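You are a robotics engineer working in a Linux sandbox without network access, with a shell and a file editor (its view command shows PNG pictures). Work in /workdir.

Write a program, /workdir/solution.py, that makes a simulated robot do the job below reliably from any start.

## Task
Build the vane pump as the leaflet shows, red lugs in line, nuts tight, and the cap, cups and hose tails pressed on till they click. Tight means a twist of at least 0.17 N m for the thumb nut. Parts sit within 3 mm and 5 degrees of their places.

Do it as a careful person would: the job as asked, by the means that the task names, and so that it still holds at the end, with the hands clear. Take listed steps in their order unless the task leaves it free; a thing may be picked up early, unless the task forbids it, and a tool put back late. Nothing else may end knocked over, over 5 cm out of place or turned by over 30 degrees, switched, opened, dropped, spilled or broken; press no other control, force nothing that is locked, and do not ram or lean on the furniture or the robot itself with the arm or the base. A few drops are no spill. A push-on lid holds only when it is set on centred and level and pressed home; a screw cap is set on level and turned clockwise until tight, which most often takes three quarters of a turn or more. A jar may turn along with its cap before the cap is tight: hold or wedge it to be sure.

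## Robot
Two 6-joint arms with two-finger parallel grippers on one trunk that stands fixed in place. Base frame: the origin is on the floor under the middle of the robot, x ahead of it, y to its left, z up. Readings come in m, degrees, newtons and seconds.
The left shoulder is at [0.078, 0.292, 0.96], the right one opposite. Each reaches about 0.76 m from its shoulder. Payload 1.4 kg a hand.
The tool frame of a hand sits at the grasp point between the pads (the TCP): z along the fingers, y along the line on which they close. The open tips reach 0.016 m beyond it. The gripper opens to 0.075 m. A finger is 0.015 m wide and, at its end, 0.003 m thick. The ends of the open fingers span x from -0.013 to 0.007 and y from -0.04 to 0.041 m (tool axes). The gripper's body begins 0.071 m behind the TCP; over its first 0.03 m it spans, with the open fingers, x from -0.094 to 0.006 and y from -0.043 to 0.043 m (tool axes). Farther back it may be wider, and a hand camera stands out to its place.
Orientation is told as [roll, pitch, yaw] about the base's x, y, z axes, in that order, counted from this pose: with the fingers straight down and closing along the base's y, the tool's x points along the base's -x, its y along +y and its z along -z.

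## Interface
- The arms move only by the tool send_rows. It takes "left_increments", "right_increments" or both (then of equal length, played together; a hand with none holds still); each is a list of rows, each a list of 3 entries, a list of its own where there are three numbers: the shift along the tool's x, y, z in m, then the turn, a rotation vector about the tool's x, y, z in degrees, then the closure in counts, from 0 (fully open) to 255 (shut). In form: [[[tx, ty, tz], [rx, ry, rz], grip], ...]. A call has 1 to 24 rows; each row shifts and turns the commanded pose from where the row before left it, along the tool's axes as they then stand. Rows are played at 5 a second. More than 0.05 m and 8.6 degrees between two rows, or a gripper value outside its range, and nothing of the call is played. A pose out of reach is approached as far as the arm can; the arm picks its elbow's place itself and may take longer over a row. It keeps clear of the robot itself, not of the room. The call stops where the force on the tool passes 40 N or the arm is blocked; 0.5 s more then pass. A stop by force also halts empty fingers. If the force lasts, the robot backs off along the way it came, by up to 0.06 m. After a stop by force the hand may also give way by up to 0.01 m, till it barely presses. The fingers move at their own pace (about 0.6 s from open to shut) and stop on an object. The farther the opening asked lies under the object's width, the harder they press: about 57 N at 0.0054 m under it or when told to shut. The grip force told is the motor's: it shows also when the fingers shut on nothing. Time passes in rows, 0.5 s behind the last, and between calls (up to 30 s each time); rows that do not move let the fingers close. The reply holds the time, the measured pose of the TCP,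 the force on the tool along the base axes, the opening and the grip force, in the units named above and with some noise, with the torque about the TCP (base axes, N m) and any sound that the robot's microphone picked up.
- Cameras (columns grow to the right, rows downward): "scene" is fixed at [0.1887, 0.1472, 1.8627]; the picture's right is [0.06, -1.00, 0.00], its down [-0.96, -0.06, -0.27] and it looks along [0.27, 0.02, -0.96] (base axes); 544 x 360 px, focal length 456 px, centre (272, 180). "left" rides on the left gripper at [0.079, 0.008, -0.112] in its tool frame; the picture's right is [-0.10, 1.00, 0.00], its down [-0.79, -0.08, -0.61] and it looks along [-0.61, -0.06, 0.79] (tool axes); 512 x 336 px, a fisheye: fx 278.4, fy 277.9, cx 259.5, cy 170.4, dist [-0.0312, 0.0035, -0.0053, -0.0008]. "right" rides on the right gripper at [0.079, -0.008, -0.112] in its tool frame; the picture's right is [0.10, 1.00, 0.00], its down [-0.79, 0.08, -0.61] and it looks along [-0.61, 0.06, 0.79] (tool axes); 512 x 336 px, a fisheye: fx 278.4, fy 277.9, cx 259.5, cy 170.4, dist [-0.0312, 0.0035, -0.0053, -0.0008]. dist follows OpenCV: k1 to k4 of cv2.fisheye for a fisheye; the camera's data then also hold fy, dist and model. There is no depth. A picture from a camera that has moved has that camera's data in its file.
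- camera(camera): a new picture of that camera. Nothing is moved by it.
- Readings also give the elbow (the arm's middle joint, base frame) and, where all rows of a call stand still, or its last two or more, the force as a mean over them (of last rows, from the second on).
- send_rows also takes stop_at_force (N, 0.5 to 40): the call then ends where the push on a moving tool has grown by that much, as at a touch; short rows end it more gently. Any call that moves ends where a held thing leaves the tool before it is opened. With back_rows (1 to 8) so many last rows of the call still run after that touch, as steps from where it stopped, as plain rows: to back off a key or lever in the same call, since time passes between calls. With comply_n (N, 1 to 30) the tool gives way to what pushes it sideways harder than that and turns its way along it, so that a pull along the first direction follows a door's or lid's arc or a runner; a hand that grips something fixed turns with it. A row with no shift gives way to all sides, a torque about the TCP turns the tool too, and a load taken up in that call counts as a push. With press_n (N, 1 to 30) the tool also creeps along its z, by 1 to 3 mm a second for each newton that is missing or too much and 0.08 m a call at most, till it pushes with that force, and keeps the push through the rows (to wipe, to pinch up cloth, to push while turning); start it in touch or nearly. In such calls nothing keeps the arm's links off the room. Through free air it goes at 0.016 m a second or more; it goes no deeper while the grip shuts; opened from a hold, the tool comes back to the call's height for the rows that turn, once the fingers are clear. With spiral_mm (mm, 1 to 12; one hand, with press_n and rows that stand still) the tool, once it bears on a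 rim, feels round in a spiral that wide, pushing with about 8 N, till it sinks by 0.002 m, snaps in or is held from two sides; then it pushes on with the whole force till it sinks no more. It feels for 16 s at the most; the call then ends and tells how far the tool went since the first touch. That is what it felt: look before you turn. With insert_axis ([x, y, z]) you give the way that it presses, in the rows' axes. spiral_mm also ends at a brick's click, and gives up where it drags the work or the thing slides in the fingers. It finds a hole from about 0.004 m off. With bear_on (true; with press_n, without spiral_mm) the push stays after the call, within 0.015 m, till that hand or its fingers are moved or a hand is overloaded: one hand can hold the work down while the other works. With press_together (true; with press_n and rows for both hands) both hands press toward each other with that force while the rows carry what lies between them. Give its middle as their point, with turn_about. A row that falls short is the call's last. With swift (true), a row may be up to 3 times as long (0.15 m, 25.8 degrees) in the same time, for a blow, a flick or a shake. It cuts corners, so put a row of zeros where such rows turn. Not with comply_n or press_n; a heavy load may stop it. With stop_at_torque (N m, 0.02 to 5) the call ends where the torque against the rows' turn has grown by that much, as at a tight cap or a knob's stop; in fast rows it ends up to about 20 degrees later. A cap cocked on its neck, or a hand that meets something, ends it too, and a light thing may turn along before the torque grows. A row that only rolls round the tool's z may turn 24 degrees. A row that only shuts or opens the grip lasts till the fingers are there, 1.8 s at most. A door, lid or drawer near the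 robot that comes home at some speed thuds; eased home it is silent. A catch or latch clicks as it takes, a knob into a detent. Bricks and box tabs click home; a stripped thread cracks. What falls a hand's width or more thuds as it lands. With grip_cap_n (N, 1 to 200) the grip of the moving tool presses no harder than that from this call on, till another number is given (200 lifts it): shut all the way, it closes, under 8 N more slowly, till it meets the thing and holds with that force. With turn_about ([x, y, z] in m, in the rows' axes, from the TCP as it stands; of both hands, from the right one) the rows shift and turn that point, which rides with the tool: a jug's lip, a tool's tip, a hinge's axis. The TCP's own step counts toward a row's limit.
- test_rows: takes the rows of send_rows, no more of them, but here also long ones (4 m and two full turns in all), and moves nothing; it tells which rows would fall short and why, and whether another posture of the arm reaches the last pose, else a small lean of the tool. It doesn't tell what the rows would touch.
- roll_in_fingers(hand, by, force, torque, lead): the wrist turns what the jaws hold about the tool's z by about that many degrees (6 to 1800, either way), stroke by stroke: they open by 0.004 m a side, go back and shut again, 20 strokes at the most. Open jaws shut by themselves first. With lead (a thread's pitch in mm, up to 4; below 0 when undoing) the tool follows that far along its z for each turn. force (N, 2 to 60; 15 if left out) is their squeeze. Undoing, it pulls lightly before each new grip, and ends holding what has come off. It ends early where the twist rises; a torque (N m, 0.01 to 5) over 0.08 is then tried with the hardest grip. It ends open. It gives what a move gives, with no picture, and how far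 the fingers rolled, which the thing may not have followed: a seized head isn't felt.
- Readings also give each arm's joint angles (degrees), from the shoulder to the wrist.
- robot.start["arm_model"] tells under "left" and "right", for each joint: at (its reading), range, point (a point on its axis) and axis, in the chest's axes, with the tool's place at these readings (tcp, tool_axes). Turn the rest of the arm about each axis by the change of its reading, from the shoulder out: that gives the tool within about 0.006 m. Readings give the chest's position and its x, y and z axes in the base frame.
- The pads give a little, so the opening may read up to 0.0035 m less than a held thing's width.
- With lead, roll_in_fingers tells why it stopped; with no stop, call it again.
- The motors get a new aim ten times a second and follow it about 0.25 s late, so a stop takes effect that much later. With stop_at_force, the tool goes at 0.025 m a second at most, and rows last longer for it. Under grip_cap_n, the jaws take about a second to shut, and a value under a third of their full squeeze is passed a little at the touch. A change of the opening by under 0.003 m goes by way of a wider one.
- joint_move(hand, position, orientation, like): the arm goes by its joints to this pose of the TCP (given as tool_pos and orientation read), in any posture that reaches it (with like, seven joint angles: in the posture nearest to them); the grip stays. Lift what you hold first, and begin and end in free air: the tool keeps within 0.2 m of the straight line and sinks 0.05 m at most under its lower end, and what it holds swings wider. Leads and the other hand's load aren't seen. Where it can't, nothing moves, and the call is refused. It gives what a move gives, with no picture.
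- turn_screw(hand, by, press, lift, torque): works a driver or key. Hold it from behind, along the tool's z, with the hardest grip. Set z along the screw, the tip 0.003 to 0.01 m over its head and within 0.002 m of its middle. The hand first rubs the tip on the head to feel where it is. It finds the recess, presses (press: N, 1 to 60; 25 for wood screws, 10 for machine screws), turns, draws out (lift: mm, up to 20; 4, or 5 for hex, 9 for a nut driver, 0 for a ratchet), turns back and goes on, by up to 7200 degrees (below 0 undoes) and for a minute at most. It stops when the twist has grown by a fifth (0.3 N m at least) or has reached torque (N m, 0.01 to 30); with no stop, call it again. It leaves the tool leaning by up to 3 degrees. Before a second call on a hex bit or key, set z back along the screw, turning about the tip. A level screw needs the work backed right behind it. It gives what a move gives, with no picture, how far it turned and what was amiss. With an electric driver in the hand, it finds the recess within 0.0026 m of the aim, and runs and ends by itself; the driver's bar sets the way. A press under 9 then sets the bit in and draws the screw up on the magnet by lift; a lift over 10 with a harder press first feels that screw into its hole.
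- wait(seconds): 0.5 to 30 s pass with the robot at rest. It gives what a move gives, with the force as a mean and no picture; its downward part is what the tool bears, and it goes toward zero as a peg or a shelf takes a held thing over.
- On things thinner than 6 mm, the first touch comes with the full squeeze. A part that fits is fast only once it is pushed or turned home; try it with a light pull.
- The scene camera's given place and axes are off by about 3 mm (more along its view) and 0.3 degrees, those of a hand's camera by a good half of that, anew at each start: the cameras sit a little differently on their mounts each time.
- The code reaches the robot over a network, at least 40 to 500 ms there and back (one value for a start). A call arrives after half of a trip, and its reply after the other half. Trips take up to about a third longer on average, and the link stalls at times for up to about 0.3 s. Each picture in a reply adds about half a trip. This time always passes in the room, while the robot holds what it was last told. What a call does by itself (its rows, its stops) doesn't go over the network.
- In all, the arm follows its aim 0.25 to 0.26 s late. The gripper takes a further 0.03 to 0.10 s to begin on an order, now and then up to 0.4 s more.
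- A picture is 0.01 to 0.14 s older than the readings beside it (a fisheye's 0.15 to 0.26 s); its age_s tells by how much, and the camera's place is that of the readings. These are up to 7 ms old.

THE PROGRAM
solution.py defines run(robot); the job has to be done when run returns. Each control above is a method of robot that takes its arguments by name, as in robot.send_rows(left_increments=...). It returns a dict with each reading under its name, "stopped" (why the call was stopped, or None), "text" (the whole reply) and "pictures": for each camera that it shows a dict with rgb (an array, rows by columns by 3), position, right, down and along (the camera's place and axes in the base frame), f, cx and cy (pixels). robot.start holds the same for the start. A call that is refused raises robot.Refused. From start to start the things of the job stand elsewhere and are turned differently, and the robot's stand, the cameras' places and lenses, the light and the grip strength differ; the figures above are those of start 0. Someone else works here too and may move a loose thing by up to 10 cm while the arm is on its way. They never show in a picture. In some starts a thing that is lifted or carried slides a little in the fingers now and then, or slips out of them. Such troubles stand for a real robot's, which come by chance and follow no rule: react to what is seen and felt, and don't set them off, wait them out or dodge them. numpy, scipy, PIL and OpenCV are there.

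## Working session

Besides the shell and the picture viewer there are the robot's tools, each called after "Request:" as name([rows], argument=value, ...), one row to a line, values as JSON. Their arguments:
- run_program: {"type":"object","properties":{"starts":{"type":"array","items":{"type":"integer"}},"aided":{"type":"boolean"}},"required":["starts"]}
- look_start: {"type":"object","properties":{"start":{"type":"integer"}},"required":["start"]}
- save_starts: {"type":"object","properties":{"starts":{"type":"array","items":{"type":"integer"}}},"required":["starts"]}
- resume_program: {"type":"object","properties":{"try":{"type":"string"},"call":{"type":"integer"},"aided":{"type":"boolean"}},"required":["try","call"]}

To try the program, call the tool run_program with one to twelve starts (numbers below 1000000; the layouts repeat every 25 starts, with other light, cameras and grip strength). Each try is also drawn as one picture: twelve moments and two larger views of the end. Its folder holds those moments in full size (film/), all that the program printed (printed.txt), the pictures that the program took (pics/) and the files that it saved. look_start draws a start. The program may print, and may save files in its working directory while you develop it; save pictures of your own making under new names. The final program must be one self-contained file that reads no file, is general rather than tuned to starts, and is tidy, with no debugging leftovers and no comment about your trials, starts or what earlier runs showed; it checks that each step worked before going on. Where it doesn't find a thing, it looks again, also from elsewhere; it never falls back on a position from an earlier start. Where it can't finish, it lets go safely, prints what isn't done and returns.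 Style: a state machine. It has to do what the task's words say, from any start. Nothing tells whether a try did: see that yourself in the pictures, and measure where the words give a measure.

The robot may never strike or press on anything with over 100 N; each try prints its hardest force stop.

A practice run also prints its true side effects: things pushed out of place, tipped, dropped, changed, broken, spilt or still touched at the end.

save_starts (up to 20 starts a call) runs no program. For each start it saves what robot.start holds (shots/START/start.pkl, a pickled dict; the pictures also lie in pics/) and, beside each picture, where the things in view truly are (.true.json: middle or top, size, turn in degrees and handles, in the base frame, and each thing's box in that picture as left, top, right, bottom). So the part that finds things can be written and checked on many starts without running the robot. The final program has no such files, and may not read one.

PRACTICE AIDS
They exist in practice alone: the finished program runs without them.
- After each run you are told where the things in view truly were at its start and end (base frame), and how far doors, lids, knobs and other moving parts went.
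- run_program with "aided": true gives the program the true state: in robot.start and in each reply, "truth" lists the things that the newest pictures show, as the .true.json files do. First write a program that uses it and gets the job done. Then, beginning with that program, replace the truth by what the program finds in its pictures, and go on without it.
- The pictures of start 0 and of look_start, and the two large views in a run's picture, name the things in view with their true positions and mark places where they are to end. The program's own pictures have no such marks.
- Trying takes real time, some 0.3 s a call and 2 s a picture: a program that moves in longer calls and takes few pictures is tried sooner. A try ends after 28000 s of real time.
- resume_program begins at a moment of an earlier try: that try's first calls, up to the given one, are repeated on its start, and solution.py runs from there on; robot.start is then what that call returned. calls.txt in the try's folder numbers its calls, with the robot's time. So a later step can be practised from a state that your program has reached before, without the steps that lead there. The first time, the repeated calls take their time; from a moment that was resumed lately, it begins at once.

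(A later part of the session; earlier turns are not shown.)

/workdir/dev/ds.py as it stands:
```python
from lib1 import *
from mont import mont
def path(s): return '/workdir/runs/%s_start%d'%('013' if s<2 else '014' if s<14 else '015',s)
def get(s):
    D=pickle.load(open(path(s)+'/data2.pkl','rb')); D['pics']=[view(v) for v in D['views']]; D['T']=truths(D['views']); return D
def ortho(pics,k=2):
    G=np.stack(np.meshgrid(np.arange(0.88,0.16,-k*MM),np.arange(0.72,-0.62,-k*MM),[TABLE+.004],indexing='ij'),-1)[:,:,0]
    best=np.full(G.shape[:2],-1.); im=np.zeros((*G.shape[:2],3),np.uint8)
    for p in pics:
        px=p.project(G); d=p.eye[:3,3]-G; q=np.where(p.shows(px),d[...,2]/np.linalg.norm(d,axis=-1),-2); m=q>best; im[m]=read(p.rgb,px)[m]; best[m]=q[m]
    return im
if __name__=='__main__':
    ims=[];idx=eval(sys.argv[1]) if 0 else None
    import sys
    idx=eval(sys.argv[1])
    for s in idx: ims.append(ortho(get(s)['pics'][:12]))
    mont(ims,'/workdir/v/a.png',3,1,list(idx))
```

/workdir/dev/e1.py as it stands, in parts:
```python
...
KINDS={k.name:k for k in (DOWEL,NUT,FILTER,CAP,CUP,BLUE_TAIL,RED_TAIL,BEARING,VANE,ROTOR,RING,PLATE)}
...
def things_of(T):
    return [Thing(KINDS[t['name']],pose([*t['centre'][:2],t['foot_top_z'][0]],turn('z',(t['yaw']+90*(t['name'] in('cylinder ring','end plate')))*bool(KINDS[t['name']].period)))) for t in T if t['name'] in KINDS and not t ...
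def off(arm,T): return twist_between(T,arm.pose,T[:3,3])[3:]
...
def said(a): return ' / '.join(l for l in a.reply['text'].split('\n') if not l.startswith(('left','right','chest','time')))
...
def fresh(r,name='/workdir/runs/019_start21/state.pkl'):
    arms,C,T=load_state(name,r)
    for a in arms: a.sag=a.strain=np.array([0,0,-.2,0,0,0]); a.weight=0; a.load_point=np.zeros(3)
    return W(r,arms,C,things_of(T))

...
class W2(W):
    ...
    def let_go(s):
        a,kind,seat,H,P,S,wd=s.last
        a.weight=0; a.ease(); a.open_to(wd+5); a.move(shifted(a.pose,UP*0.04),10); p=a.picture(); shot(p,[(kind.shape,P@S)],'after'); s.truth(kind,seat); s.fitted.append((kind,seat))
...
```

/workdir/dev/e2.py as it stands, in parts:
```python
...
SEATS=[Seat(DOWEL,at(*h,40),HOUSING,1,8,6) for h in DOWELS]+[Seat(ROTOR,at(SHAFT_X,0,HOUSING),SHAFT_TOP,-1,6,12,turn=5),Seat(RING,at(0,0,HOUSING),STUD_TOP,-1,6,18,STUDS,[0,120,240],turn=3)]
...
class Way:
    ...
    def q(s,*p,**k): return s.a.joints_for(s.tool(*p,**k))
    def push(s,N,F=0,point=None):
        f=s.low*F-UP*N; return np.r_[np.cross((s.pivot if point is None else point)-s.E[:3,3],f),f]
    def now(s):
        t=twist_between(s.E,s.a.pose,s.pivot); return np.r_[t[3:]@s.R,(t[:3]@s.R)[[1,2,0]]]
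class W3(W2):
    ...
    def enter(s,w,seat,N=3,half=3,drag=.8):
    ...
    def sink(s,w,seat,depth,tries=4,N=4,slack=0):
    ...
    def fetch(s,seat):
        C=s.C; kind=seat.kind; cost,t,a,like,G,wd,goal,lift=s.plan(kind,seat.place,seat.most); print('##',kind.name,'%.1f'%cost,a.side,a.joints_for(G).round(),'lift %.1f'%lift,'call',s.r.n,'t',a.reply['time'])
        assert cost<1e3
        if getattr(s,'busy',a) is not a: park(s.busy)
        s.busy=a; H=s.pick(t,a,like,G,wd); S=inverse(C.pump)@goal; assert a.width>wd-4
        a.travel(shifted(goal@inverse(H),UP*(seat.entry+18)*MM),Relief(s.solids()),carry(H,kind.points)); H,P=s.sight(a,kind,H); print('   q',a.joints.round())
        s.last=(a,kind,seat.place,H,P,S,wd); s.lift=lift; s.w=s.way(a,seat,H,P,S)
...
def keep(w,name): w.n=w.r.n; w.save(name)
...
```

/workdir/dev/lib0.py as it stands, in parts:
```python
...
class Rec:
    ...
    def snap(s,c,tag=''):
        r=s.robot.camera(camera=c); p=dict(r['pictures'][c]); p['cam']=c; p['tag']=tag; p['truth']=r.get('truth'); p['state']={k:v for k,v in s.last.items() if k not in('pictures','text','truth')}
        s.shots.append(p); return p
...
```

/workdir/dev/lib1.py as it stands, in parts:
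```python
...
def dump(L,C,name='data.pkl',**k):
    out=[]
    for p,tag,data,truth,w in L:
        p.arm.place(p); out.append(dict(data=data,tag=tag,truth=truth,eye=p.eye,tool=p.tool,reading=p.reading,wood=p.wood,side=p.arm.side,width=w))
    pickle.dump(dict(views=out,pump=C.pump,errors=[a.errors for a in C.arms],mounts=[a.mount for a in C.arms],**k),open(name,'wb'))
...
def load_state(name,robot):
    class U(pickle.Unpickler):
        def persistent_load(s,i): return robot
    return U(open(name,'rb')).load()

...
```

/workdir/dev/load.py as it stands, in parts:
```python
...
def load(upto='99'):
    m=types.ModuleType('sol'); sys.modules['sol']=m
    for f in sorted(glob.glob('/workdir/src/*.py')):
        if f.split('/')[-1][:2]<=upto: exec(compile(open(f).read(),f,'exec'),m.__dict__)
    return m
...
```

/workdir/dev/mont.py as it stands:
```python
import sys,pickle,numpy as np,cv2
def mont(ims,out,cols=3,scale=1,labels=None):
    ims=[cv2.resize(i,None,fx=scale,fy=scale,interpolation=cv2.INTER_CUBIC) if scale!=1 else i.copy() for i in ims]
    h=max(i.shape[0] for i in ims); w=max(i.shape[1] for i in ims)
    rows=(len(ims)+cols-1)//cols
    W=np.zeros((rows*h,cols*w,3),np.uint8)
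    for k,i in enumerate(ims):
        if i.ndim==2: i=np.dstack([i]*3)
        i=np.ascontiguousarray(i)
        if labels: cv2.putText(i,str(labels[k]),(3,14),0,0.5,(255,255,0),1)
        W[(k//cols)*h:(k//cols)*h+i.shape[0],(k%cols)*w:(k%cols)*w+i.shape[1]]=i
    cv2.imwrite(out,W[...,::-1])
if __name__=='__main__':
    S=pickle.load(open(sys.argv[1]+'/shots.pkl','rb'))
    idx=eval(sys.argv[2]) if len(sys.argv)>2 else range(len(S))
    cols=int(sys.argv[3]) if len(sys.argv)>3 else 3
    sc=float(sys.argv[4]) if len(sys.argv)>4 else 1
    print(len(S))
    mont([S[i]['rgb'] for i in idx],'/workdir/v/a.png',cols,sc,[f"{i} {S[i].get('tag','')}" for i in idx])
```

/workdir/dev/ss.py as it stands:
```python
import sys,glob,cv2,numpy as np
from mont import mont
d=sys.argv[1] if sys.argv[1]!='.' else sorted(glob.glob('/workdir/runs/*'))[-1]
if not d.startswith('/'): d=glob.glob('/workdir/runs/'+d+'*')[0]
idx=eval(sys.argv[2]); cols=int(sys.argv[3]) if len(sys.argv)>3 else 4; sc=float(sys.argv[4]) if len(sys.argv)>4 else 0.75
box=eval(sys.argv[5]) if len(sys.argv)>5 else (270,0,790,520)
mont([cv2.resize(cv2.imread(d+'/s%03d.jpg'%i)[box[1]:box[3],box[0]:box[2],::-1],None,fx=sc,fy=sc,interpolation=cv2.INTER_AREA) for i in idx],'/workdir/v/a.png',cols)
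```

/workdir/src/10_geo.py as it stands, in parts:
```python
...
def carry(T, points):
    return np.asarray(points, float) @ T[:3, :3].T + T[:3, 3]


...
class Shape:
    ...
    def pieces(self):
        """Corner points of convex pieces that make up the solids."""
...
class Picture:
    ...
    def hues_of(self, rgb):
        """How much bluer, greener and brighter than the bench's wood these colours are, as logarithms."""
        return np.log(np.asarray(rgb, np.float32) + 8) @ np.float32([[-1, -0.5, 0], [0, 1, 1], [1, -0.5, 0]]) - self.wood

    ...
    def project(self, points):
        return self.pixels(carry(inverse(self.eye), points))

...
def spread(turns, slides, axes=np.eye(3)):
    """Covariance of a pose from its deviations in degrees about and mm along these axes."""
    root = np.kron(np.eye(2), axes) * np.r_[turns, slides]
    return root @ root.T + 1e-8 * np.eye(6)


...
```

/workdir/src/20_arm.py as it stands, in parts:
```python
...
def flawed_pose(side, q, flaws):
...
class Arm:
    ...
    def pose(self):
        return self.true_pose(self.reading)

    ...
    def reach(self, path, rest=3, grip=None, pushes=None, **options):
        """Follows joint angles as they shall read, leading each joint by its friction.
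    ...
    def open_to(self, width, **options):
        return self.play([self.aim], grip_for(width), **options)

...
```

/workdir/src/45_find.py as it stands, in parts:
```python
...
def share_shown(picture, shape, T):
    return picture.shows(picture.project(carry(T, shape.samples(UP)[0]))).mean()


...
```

Request:
resume_program(try="036_start21", call=358, aided=true)

```text
start 21: the program ran to its end; ended at 634 s after 19 calls; force stops 0; side effects: vp nut0 is still touched; picture: runs/039_start21/film.png
truly, at the start (base frame, m): slotted rotor middle [0.302, -0.022, 0.755], turned -81.0 degrees; cylinder ring middle [0.504, 0.246, 0.755], turned 70.0 degrees; end plate middle [0.471, 0.421, 0.75], turned 111.0 degrees; carbon vane middle [0.306, 0.421, 0.763], turned -2.0 degrees; carbon vane middle [0.305, 0.389, 0.763], turned -2.0 degrees; carbon vane middle [0.303, 0.357, 0.763], turned -2.0 degrees; carbon vane middle [0.302, 0.325, 0.763], turned -2.0 degrees; ball bearing middle [0.25, -0.294, 0.744], turned 21.0 degrees; felt filter middle [0.251, -0.128, 0.753], turned 59.0 degrees; felt filter middle [0.309, -0.38, 0.753], turned -70.0 degrees; thumb nut middle [0.262, -0.209, 0.752], turned 109.0 degrees; thumb nut middle [0.596, -0.365, 0.752], turned 136.0 degrees; thumb nut middle [0.611, -0.287, 0.752], turned -83.0 degrees; blue hose tail middle [0.594, 0.037, 0.761], turned 133.0 degrees; red hose tail middle [0.481, -0.206, 0.761], turned 29.0 degrees; bearing cap middle [0.298, 0.094, 0.757], turned -43.0 degrees
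truly, at the end (base frame, m): cylinder ring middle [0.447, 0.045, 0.807], turned -90.0 degrees; end plate middle [0.447, 0.045, 0.832], turned -90.0 degrees; ball bearing middle [0.25, -0.294, 0.744], turned 21.0 degrees; felt filter middle [0.251, -0.128, 0.753], turned 59.0 degrees; felt filter middle [0.309, -0.38, 0.753], turned -70.0 degrees; thumb nut middle [0.492, 0.045, 0.842], turned 103.0 degrees; thumb nut middle [0.596, -0.365, 0.752], turned 136.0 degrees; thumb nut middle [0.611, -0.287, 0.752], turned -83.0 degrees; blue hose tail middle [0.594, 0.037, 0.761], turned 133.0 degrees; red hose tail middle [0.481, -0.206, 0.761], turned 29.0 degrees; bearing cap middle [0.298, 0.094, 0.757], turned -43.0 degrees; filter cup middle [0.557, -0.117, 0.76], turned 8.0 degrees; filter cup middle [0.436, -0.403, 0.76], turned -31.0 degrees; vane pump base middle [0.447, 0.045, 0.794], turned -90.0 degrees; leaflet middle [0.764, -0.029, 0.873], turned -91.0 degrees; parts board middle [0.367, -0.21, 0.753], turned -90.0 degrees
```

```bash
cd /workdir; cat $(ls -d runs/* | tail -1)/log.txt | cut -c1-200
```

```text
[ 1.14  3.27 -7.1   0.27 25.37 -0.43] 20.7 49.5
   TRUTH [-0.21  0.18  0.8 ] foot 90 tilt 0 yaw 116.0
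23 [ 1.29  3.52 -7.    0.19 24.94 -0.32] [-0.12 -0.02  0.21] lag 2.02 20.7 stops so far: 1, the hardest at 40 N
   TRUTH [-0.21  0.18  0.8 ] foot 90 tilt 0 yaw 115.0
21 [ 1.2   3.66 -7.26  0.5  23.7  -0.31] [-0.02 -0.1   0.42] lag 2.79 20.5 stops so far: 1, the hardest at 40 N
   TRUTH [-0.21  0.18  0.8 ] foot 90 tilt 0 yaw 115.0
18 [ 0.74  3.35 -7.26  0.48 20.6  -0.35] [-0.16 -0.16  0.27] lag 2.70 20.5 stops so far: 1, the hardest at 40 N
   TRUTH [-0.21  0.18  0.8 ] foot 90 tilt 0 yaw 115.0
13 [ 0.27  3.22 -6.74  0.56 16.47 -0.31] [-0.15 -0.04  0.42] lag 3.57 20.5 stops so far: 1, the hardest at 40 N
   TRUTH [-0.21  0.18  0.8 ] foot 90 tilt 0 yaw 114.0
5 [ 0.26  3.16 -6.96  0.23  9.4  -0.18] [-0.17  0.02  0.52] lag 4.50 20.5 stops so far: 1, the hardest at 40 N
   TRUTH [-0.21  0.18  0.8 ] foot 90 tilt 0 yaw 108.0
-5 [-0.5   3.25 -7.01  0.64 -0.44  0.08] [-0.1   0.05  0.57] lag 4.67 20.5 stops so far: 1, the hardest at 40 N
   TRUTH [-0.21  0.18  0.8 ] foot 90 tilt 0 yaw 104.0
-15 [ -1.18   3.48  -6.71   0.82 -11.37  -0.17] [-0.1   0.11  0.41] lag 3.73 20.5 stops so far: 1, the hardest at 40 N
   TRUTH [-0.21  0.18  0.8 ] foot 90 tilt 0 yaw 104.0
-25 [  0.4    3.17  -6.74   0.45 -20.44   0.21] [-0.27  0.13  0.52] lag 4.66 20.7 stops so far: 1, the hardest at 40 N
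   TRUTH [-0.21  0.18  0.8 ] foot 90 tilt 0 yaw 103.0
real 30.9833025932312
```

```bash
cd /workdir
cat >> dev/e2.py <<'E'
def press(w,seat):
    y=w.w; a=y.a; a.open_to(0,grip_cap_n=200)
    for N in (6,10,14,18,22,26,30):
        n=y.now(); a.reach([y.q(n[0],n[1],n[2])]*2,0,pushes=[y.push(N-2),y.push(N)]); print('    press',N,y.now(),a.force,said(a))
        if 'click' in said(a): break
    n=y.now(); a.reach([y.q(n[0],n[1],n[2]+1)]*2,0,pushes=[y.push(N/2),y.push(1)]); print('    light',y.now(),'over seat %.1f'%(y.now()[2]-w.z0+seat.entry))
E
cat > solution.py <<'E'
import sys,os; sys.path.insert(0,'/workdir/dev')
from e2 import *
@logged
def run(robot):
    r=Tap(robot); w=fresh(r); w.__class__=W3; r.n=43
    for k in (18,19,14,16,15,17):
        seat=SEATS[k]; w.fetch(seat); keep(w,'h%d'%k); z0=w.z0=w.enter(w.w,seat,drag=.6); assert z0 is not None
        w.sink(w.w,seat,z0-seat.entry+w.lift,tries=1)
        if seat.kind is not FILTER: press(w,seat)
        w.let_go()
E
```

```text
(no output)
```

Request:
resume_program(try="019_start21", call=43, aided=true)

```text
start 21: the program ran to its end; ended at 202 s after 78 calls; force stops 0; side effects: none; picture: runs/040_start21/film.png
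truly, at the start (base frame, m): slotted rotor middle [0.302, -0.022, 0.755], turned -81.0 degrees; cylinder ring middle [0.504, 0.246, 0.755], turned 70.0 degrees; end plate middle [0.471, 0.421, 0.75], turned 111.0 degrees; carbon vane middle [0.306, 0.421, 0.763], turned -2.0 degrees; carbon vane middle [0.305, 0.389, 0.763], turned -2.0 degrees; carbon vane middle [0.303, 0.357, 0.763], turned -2.0 degrees; carbon vane middle [0.302, 0.325, 0.763], turned -2.0 degrees; ball bearing middle [0.25, -0.294, 0.744], turned 21.0 degrees; felt filter middle [0.251, -0.128, 0.753], turned 59.0 degrees; felt filter middle [0.309, -0.38, 0.753], turned -70.0 degrees; thumb nut middle [0.262, -0.209, 0.752], turned 109.0 degrees; thumb nut middle [0.596, -0.365, 0.752], turned 136.0 degrees; thumb nut middle [0.611, -0.287, 0.752], turned -83.0 degrees; blue hose tail middle [0.594, 0.037, 0.761], turned 133.0 degrees; red hose tail middle [0.481, -0.206, 0.761], turned 29.0 degrees; bearing cap middle [0.298, 0.094, 0.757], turned -43.0 degrees
truly, at the end (base frame, m): slotted rotor middle [0.302, -0.022, 0.755], turned -81.0 degrees; cylinder ring middle [0.504, 0.246, 0.755], turned 70.0 degrees; end plate middle [0.471, 0.421, 0.75], turned 111.0 degrees; dowel pin middle [0.62, -0.138, 0.754], turned -70.0 degrees; dowel pin middle [0.615, -0.071, 0.754], turned -143.0 degrees; ball bearing middle [0.25, -0.294, 0.744], turned 21.0 degrees; felt filter middle [0.258, -0.152, 0.751], turned 26.0 degrees; felt filter middle [0.309, -0.38, 0.753], turned -70.0 degrees; thumb nut middle [0.262, -0.209, 0.752], turned 109.0 degrees; thumb nut middle [0.596, -0.365, 0.752], turned 136.0 degrees; thumb nut middle [0.611, -0.287, 0.752], turned -83.0 degrees; blue hose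 tail middle [0.413, 0.133, 0.768], turned 133.0 degrees; red hose tail middle [0.413, -0.043, 0.769], turned 60.0 degrees; bearing cap middle [0.298, 0.094, 0.757], turned -43.0 degrees; filter cup middle [0.557, -0.117, 0.76], turned 8.0 degrees; filter cup middle [0.436, -0.403, 0.76], turned -31.0 degrees
Traceback (most recent call last):
  File "/workdir/dev/lib1.py", line 68, in run
    try: f(robot)
         ~^^^^^^^
  File "solution.py", line 7, in run
    seat=SEATS[k]; w.fetch(seat); keep(w,'h%d'%k); z0=w.z0=w.enter(w.w,seat,drag=.6); assert z0 is not None
                   ~~~~~~~^^^^^^
  File "/workdir/dev/e2.py", line 55, in fetch
    s.busy=a; H=s.pick(t,a,like,G,wd); S=inverse(C.pump)@goal; assert a.width>wd-4
                                                                      ^^^^^^^^^^^^
AssertionError
```

```bash
cd /workdir; cat $(ls -d runs/* | tail -1)/log.txt | cut -c1-200
```

```text
## blue hose tail 0.8 left [26. 69. 47. 35. 87. -3.] lift 0.0 call 43 t 60.8
   look hover 0.62 132 [ 0.    0.03 -2.53 -2.09] sd [0.97 0.65 1.04]
   at [ 0.76 -0.65  3.78]
   at [-0.21 -0.62  1.21]
   look at 0.61 136 [-0.    0.66 -0.41  0.08] sd [0.69 0.46 0.49]
   closed 18.6 29.5 [1.09 0.48 1.58]
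   held lifted 0.59 90 [ 0.16  0.34 -0.1  -0.06 -0.25 -0.42]
   held over 0.60 90 [-0.01 -0.14  0.    0.08 -0.03 -0.04]
   pump 0.86 661 [-0.14 -0.04 -0.05  0.83  0.79  1.02]
   q [ 24.  22. 124.   4.  87.  -5.]
   way 0.6 low -180
saved h18 at 54
   try 0 [-1.6  -0.71 -1.07  7.46] [ 3.06  1.31 -0.8   7.79] [ 3.56  0.07 -1.93 -0.86  0.31 -0.05] 
   try 1 [-1.84 -0.22 -1.7   7.26] [ 0.92  1.21 -1.05  8.08] [ 1.81 -0.33 -2.01 -0.66  0.11 -0.03] 
   try 2 [-2.41  2.4  -3.41  7.82] [-1.94  0.49 -3.93  8.52] [-1.84  1.86 -9.41 -0.14  0.05 -0.24] 
   sink [ -2.3    0.39 -13.68  -0.36   0.2    0.  ] [-3.3  1.4  8.7]
   sink [ -2.56   0.13 -13.73  -0.06   0.4    0.03] [-3.8  0.8  8.1]
    press 6 [ -2.26   0.43 -13.76  -0.27   0.1    0.01] [-2.5  0.1  9.6] 
    press 10 [ -1.61   0.27 -14.37  -0.36  -0.1   -0.01] [-0.2 -0.9 12.6] 
    press 14 [ -0.83   0.13 -14.95  -0.35  -0.05  -0.09] [ 0.3 -1.9 13.8] 
    press 18 [  1.02  -0.21 -15.69  -0.76   0.01  -0.05] [ 0.3 -1.  14.6] 
    press 22 [  4.36  -0.57 -17.54  -0.75  -0.09  -0.05] [ 2.8 -0.6 17.9] 
    press 26 [  4.71  -0.62 -18.05  -0.14  -0.05  -0.07] [ 2.9 -1.5 18.5] 
    press 30 [ -3.55   0.95 -13.87   1.8   -0.13   0.39] [-0.4 -0.1  6.2] stops so far: 1 / stopped in row 2 (left hand): the arm was blocked; the commanded pose is now the measured one
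    light [ -2.38   1.91 -13.74  -0.66   0.01  -0.03] over seat 2.2
   TRUTH [-0.28  0.11  1.1 ] foot 6 tilt 0 yaw 133.0
## red hose tail 0.1 right [12. 41. 99. 23. 89. -1.] lift 0.0 call 78 t 76.8
   look hover 0.59 127 [-0.    2.57  2.18 -1.45] sd [0.97 0.36 1.2 ]
   at [-0.9   1.54 -0.17]
   look at 0.55 134 [ 0.    1.24 -0.88  0.08] sd [0.81 0.28 0.73]
   closed 18.7 29.6 [-0.11  1.73 -0.01]
   held lifted 0.61 83 [-0.38  1.23  0.11 -0.26  0.64 -1.11]
   held over 0.52 83 [ 0.08 -0.31 -0.04  0.04  0.12 -0.23]
   pump 0.87 606 [ 0.08  0.16  0.17 -0.04  1.35  0.78]
   q [35. 37. 97. 28. 86. -9.]
   way 0.2 low -180
saved h19 at 89
   try 0 [-1.1  -1.27 -0.37  7.51] [ 0.31  0.01 -0.28  8.76] [ 4.6   0.03 -0.79 -1.18 -0.    0.14] 
   try 1 [-1.62 -0.12 -3.75  7.81] [-1.22 -0.35 -5.76  8.84] [ -1.09   0.86 -10.31   0.12  -0.06   0.12] 
   sink [ -0.8   -0.42 -11.51  -0.2    0.11  -0.02] [-4.  -3.7  8.5]
    press 6 [ -0.88  -0.13 -11.05   0.32   0.04   0.09] [2.1 1.7 5.5] stops so far: 1
    press 10 [ -0.23   0.07 -11.27  -0.07   0.04   0.15] [ 0.4  1.1 10.8] stops so far: 1
    press 14 [  0.27   0.65 -11.88  -0.15   0.     0.26] [-2.1 -1.5 12.8] stops so far: 1
    press 18 [  1.1    2.37 -12.33  -0.05  -0.1    0.25] [-1.7 -1.5 19.5] stops so far: 1
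    press 22 [  1.76   2.35 -12.69  -0.25  -0.1    0.28] [-0.9  0.  22.4] stops so far: 1
    press 26 [  4.73   3.42 -14.14  -0.55  -0.07   0.24] [-0.9 -0.6 24.1] stops so far: 1
    press 30 [  7.74   3.43 -18.82  -0.33   0.     0.31] [-2.  -0.3 26.4] stops so far: 1
    light [ -1.68   1.1  -10.58   1.74   0.11  -0.51] over seat 5.7
## felt filter 0.7 left [66. 55. 71. 45. 90.  6.] lift 0.0 call 109 t 137.3
   look hover 0.85 109 [-0.    0.8   1.79 -1.76] sd [0.38 0.68 1.08]
   at [-4.33  5.16  0.09]
   at [-3.5   2.74 -4.7 ]
   at [-2.47  0.54 -1.15]
   at [-2.67  0.34 -1.06]
   look at 0.12 118 [ 0.    0.29 -0.02  0.11] sd [0.44 0.75 0.98]
   closed 0.0 22.7 [-4.08 -1.97  0.42]
   held lifted 0.27 68 [-0.42 -1.12  0.02 -0.42  0.35  0.05]
Traceback (most recent call last):
  File "/workdir/dev/lib1.py", line 68, in run
    try: f(robot)
         ~^^^^^^^
  File "solution.py", line 7, in run
    seat=SEATS[k]; w.fetch(seat); keep(w,'h%d'%k); z0=w.z0=w.enter(w.w,seat,drag=.6); assert z0 is not None
                   ~~~~~~~^^^^^^
  File "/workdir/dev/e2.py", line 55, in fetch
    s.busy=a; H=s.pick(t,a,like,G,wd); S=inverse(C.pump)@goal; assert a.width>wd-4
                                                                      ^^^^^^^^^^^^
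AssertionError
real 80.62810778617859
```

```bash
cd /workdir; grep -n -i "click\|sound\|heard\|thud" runs/040_start21/trace.txt | head; cd dev;  python ss.py 040 '[0,3,4,8,9,10,11]' 4 0.6 '(230,0,830,600)'; cd ..;  python - <<'E'
import pickle,numpy as np
np.set_printoptions(linewidth=200,suppress=True,precision=1)
L=pickle.load(open('/workdir/runs/040_start21/lags.pkl','rb'))
for i,l in enumerate(L):
    if i>=len(L)-10 or not l['ok']: print(i,l['side'],l['q0'],l['q'],l['aims'][-1],l['force'],l['width'],len(l['aims']))
E
```

```text
378:heard: snap
25 left [ 24.   27.5 126.6  -3.3  86.6  -5.1] [ 24.   27.2 126.7  -5.   86.1  -4.9] [ 23.9  34.6 131.9  10.8  87.3  -4.9] [-0.4 -0.1  6.2] 18.3 2
55 right [ 34.4  40.  100.3  20.5  85.5  -8.8] [34.3 35.8 97.4 27.6 85.3 -9. ] [34.2 34.7 97.2 27.8 85.5 -8.8] [-0.3 -0.1 -1.8] 24.400000000000002 8
56 right [34.3 35.8 97.4 27.6 85.3 -9. ] [-16.7  -6.9 105.9  74.2  89.4  -5.2] [-17.4  -8.2 106.7  74.7  89.5  -5.3] [ 1.5 -0.1  1. ] 24.400000000000002 21
57 left [-16.8  -8.3 105.3  75.2  90.6  -6.6] [65.6 51.8 68.5 51.  88.5  5.8] [65.6 51.8 67.4 50.3 89.5  5.8] [-1.2  1.6  0.4] 35.4 19
58 left [65.6 51.8 68.5 51.  88.5  5.8] [65.3 54.6 72.3 44.7 89.6  5.9] [65.2 55.1 71.7 43.3 90.3  5.3] [-0.2  0.5  4.5] 35.4 6
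59 left [65.3 54.6 72.3 44.7 89.6  5.9] [65.4 55.3 72.1 43.7 89.5  5.9] [65.2 55.3 70.6 43.1 90.4  5.3] [-1.6  3.4  0.8] 35.4 3
60 left [65.4 55.3 72.1 43.7 89.5  5.9] [65.3 55.2 71.4 44.2 89.4  5.9] [65.2 54.  70.3 43.6 90.5  5.3] [ 0.4 -1.2 -1.2] 35.4 3
61 left [65.3 55.2 71.4 44.2 89.4  5.9] [65.3 55.2 71.4 44.2 89.3  5.8] [65.2 54.  70.3 43.5 90.6  5.3] [ 0.2 -0.3 -1.1] 35.4 3
62 left [65.3 55.2 71.4 44.2 89.3  5.8] [65.5 55.2 71.4 44.  89.   6.1] [65.3 54.7 70.7 43.5 89.8  5.8] [ 0.7 -2.  -0.1] 35.4 1
63 left [65.5 55.2 71.4 44.  89.   6.1] [65.6 55.2 71.3 44.4 88.7  6.2] [65.3 54.7 70.7 43.5 89.8  5.8] [-0.2  0.9  0.5] 0.0 1
64 left [65.6 55.2 71.3 44.4 88.7  6.2] [65.5 52.4 67.7 51.  88.2  6.2] [65.4 50.4 67.2 50.4 89.4  6. ] [ 0.1  0.2 -1.3] 0.0 8
```

View /workdir/v/a.png

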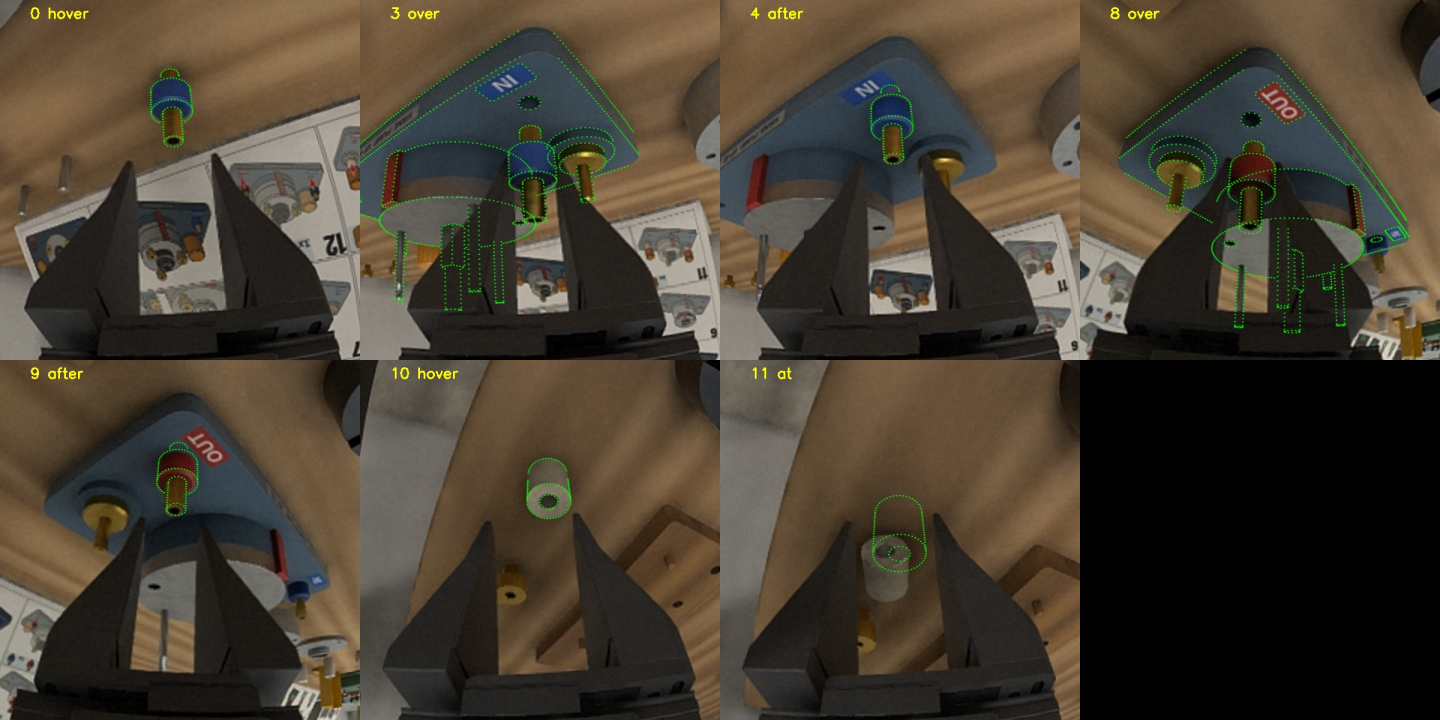

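```bash
cd /workdir; sed -n 355,380p runs/040_start21/trace.txt | grep -v "^right\|chest" | cut -c1-150; cd dev; python - <<'E'
from e2 import *
class R: start=None
w=load_state('/workdir/runs/040_start21/h19.pkl',None)[0]; a=w.arms[0]; print(a.sag,w.arms[1].sag,a.errors)
L=pickle.load(open('/workdir/runs/040_start21/lags.pkl','rb'))
F=np.array([.251,-.128,.753]); 
for l in L[57:63]:
    T=flawed_pose('left',l['q'],a.errors); d=(T[:3,3]-F)/MM; print(d@T[:3,1],d, l['aims'][-1])
for q in L[58]['aims']:
    T=flawed_pose('left',q,a.errors); d=(T[:3,3]-F)/MM; print('aim',d@T[:3,1],d)
print([ (t.kind.name,t.pose[:3,3].round(3)) for t in w.things if t.kind.name=='felt filter'])
E
```

```text
64 send_rows {'left_increments': 8}
time: 114.7
left_tool_pos: [0.4123, 0.1356, 0.7731]
left_orientation: [-0.7, -29.1, -29.5]
left_wrist_force: [-3.3, 1.4, 8.7]
left_wrist_torque: [-0.03, -0.1, 0.06]
left_gripper_width: 0.0186
left_grasp_force: 30.1
left_joint angles: [24.2, 28.0, 0.0, 124.3, -1.2, 86.7, -4.6]
left_elbow: [0.1909, 0.241, 1.1931]
left joints allow a turn about the tool's z of: [110.0, -130.0]
heard: snap
65 send_rows {'left_increments': 8}
time: 117.0
[ 0.   -0.55  0.31 -0.7  -0.41  0.  ] [ 0.   -0.01  0.02 -0.25  0.08  0.  ] [ 0.27 -0.24 -0.3  -0.87  0.03  0.18  0.58  0.79  1.    3.01 -2.95 -3.98  0.24 -0.83 -2.89 -1.7  -2.    1.2   0.33]
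-7.013376717287781 [-8.66  3.71 49.4 ] [65.6  51.79 67.41 50.32 89.46  5.79]
0.34148876911262 [-4.64  8.81 12.05] [65.16 55.13 71.65 43.25 90.25  5.3 ]
-0.13590813298381668 [-3.81  6.4   7.26] [65.16 55.28 70.59 43.09 90.36  5.3 ]
-0.41881384656362913 [-2.77  4.2  10.8 ] [65.16 54.03 70.34 43.64 90.48  5.3 ]
-0.7020735655164985 [-2.97  4.   10.9 ] [65.21 54.01 70.29 43.54 90.63  5.3 ]
-3.2305451763260837 [-4.96  2.53 10.76] [65.32 54.67 70.75 43.48 89.78  5.84]
aim -2.8175838395684374 [-4.32  3.24 38.09]
aim -0.6351800397300545 [-2.25  3.28 28.76]
aim 1.4183353319499437 [-0.18  3.32 19.42]
aim 3.462088039719719 [ 2.    3.41 10.09]
aim 3.462088039719719 [ 2.    3.41 10.09]
aim 3.462088039719719 [ 2.    3.41 10.09]
[('felt filter', array([ 0.25, -0.13,  0.74])), ('felt filter', array([ 0.31, -0.38,  0.74]))]
```

```bash
cd /workdir
cd dev; cat > col1.py <<'E'
from ds import *
from e1 import KINDS,things_of
import collections
D=get(0); print([ (t['name'],t.get('size'),t['tilt']) for t in D['T'] if t['name'] not in KINDS or t['tilt']]); print(D['T'][0])
out=collections.defaultdict(list); cnt=collections.Counter()
for s in range(25):
    D=get(s); th=things_of(D['T']); c=collections.Counter(t['name'] for t in D['T'] if t['name'] in KINDS)
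    print(s,sum(c.values()),[(t['name'],t['foot_top_z'][0],t['tilt']) for t in D['T'] if t['name'] in KINDS and t['name']!='carbon vane' and (t['tilt'] or t['foot_top_z'][0]>0.7415)],[t['name'] for t in D['T'] if 'board' in t['name'] or 'holder' in t['name']])
    for t in th:
        for p in D['pics']:
            if math.dist(p.eye[:3,3],t.pose[:3,3])>0.42 or share_shown(p,t.kind.shape,t.pose)<0.99: continue
            f=Fit(p,t.kind.shape,t.pose,spread([.3,.3,2],[2.5,2.5,1.5]),reach=4)
            m=np.zeros(p.size,np.uint8)
            for piece in t.kind.shape.pieces(): cv2.fillConvexPoly(m,cv2.convexHull(np.round(p.project(carry(f.pose,piece))*8).astype(np.int32)),1,shift=3)
            inner=cv2.erode(m,np.ones((3,3)))>0; band=(cv2.dilate(m,np.ones((15,15)))>cv2.dilate(m,np.ones((5,5))))&p.free
            H=p.hues_of(cv2.GaussianBlur(p.rgb,(0,0),0.7))
            for name,sel in ((t.kind.name,inner),('around',band)):
                v=H[sel]
                if len(v): out[name].append(np.c_[v[np.random.randint(len(v),size=60 if name!='around' else 10)],np.full(60 if name!='around' else 10,s)])
pickle.dump({k:np.concatenate(v) for k,v in out.items()},open('../v/col.pkl','wb'))
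ims=[]
for k,v in out.items():
    v=np.concatenate(v); row=[]
    for j,rg in ((1,(-.8,.5)),(2,(-2,1.2))):
        h=np.histogram2d(-v[:,j],v[:,0],(100,200),((-rg[1],-rg[0]),(-1.2,1.6)))[0]; g=255-np.uint8(np.clip(np.log1p(h)/np.log1p(h.max())*255,0,255)); g=np.dstack([g]*3)
        for x in np.arange(-1,1.6,.5): g[::3,int((x+1.2)/2.8*200)]=(255,0,0) if x else (0,0,255)
        for y in np.arange(-1.5,1.1,.5):
            if rg[0]<y<rg[1]: g[int((rg[1]-y)/(rg[1]-rg[0])*100),::3]=(255,0,0) if y else (0,0,255)
        row.append(g)
    im=cv2.resize(np.vstack(row),None,fx=1.4,fy=1.4,interpolation=cv2.INTER_NEAREST); cv2.putText(im,k,(3,12),0,.45,(0,120,0)); ims.append(im)
mont(ims,'/workdir/v/a.png',5)
E
time python col1.py | cut -c1-330
```

```text
[('thumb nut', [0.022, 0.022, 0.024], 90)]
{'name': 'slotted rotor', 'centre': [0.38, 0.406, 0.755], 'size': [0.057, 0.057, 0.03], 'yaw': 87.0, 'tilt': 0, 'foot_top_z': [0.74, 0.77]}
0 17 [('thumb nut', 0.738, 90), ('thumb nut', 0.757, 0)] []
1 20 [] []
2 18 [('thumb nut', 0.757, 0)] []
3 16 [('thumb nut', 0.757, 0)] []
4 17 [('blue hose tail', 0.738, 90)] []
5 18 [('thumb nut', 0.757, 0)] []
6 20 [] []
7 19 [('thumb nut', 0.757, 0)] []
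8 17 [] []
9 20 [] []
10 17 [] []
11 20 [] []
12 17 [] []
13 18 [('thumb nut', 0.757, 0)] []
14 17 [('dowel pin', 0.744, 0), ('thumb nut', 0.757, 0)] []
15 17 [] []
16 18 [('thumb nut', 0.757, 0)] []
17 20 [] []
18 16 [('thumb nut', 0.757, 0)] []
19 17 [('thumb nut', 0.757, 0)] []
20 17 [('thumb nut', 0.757, 0)] []
21 18 [] []
22 18 [] []
23 17 [('thumb nut', 0.74, 180)] []
24 16 [] []
real	0m28.916s
user	0m28.892s
sys	0m0.804s
```

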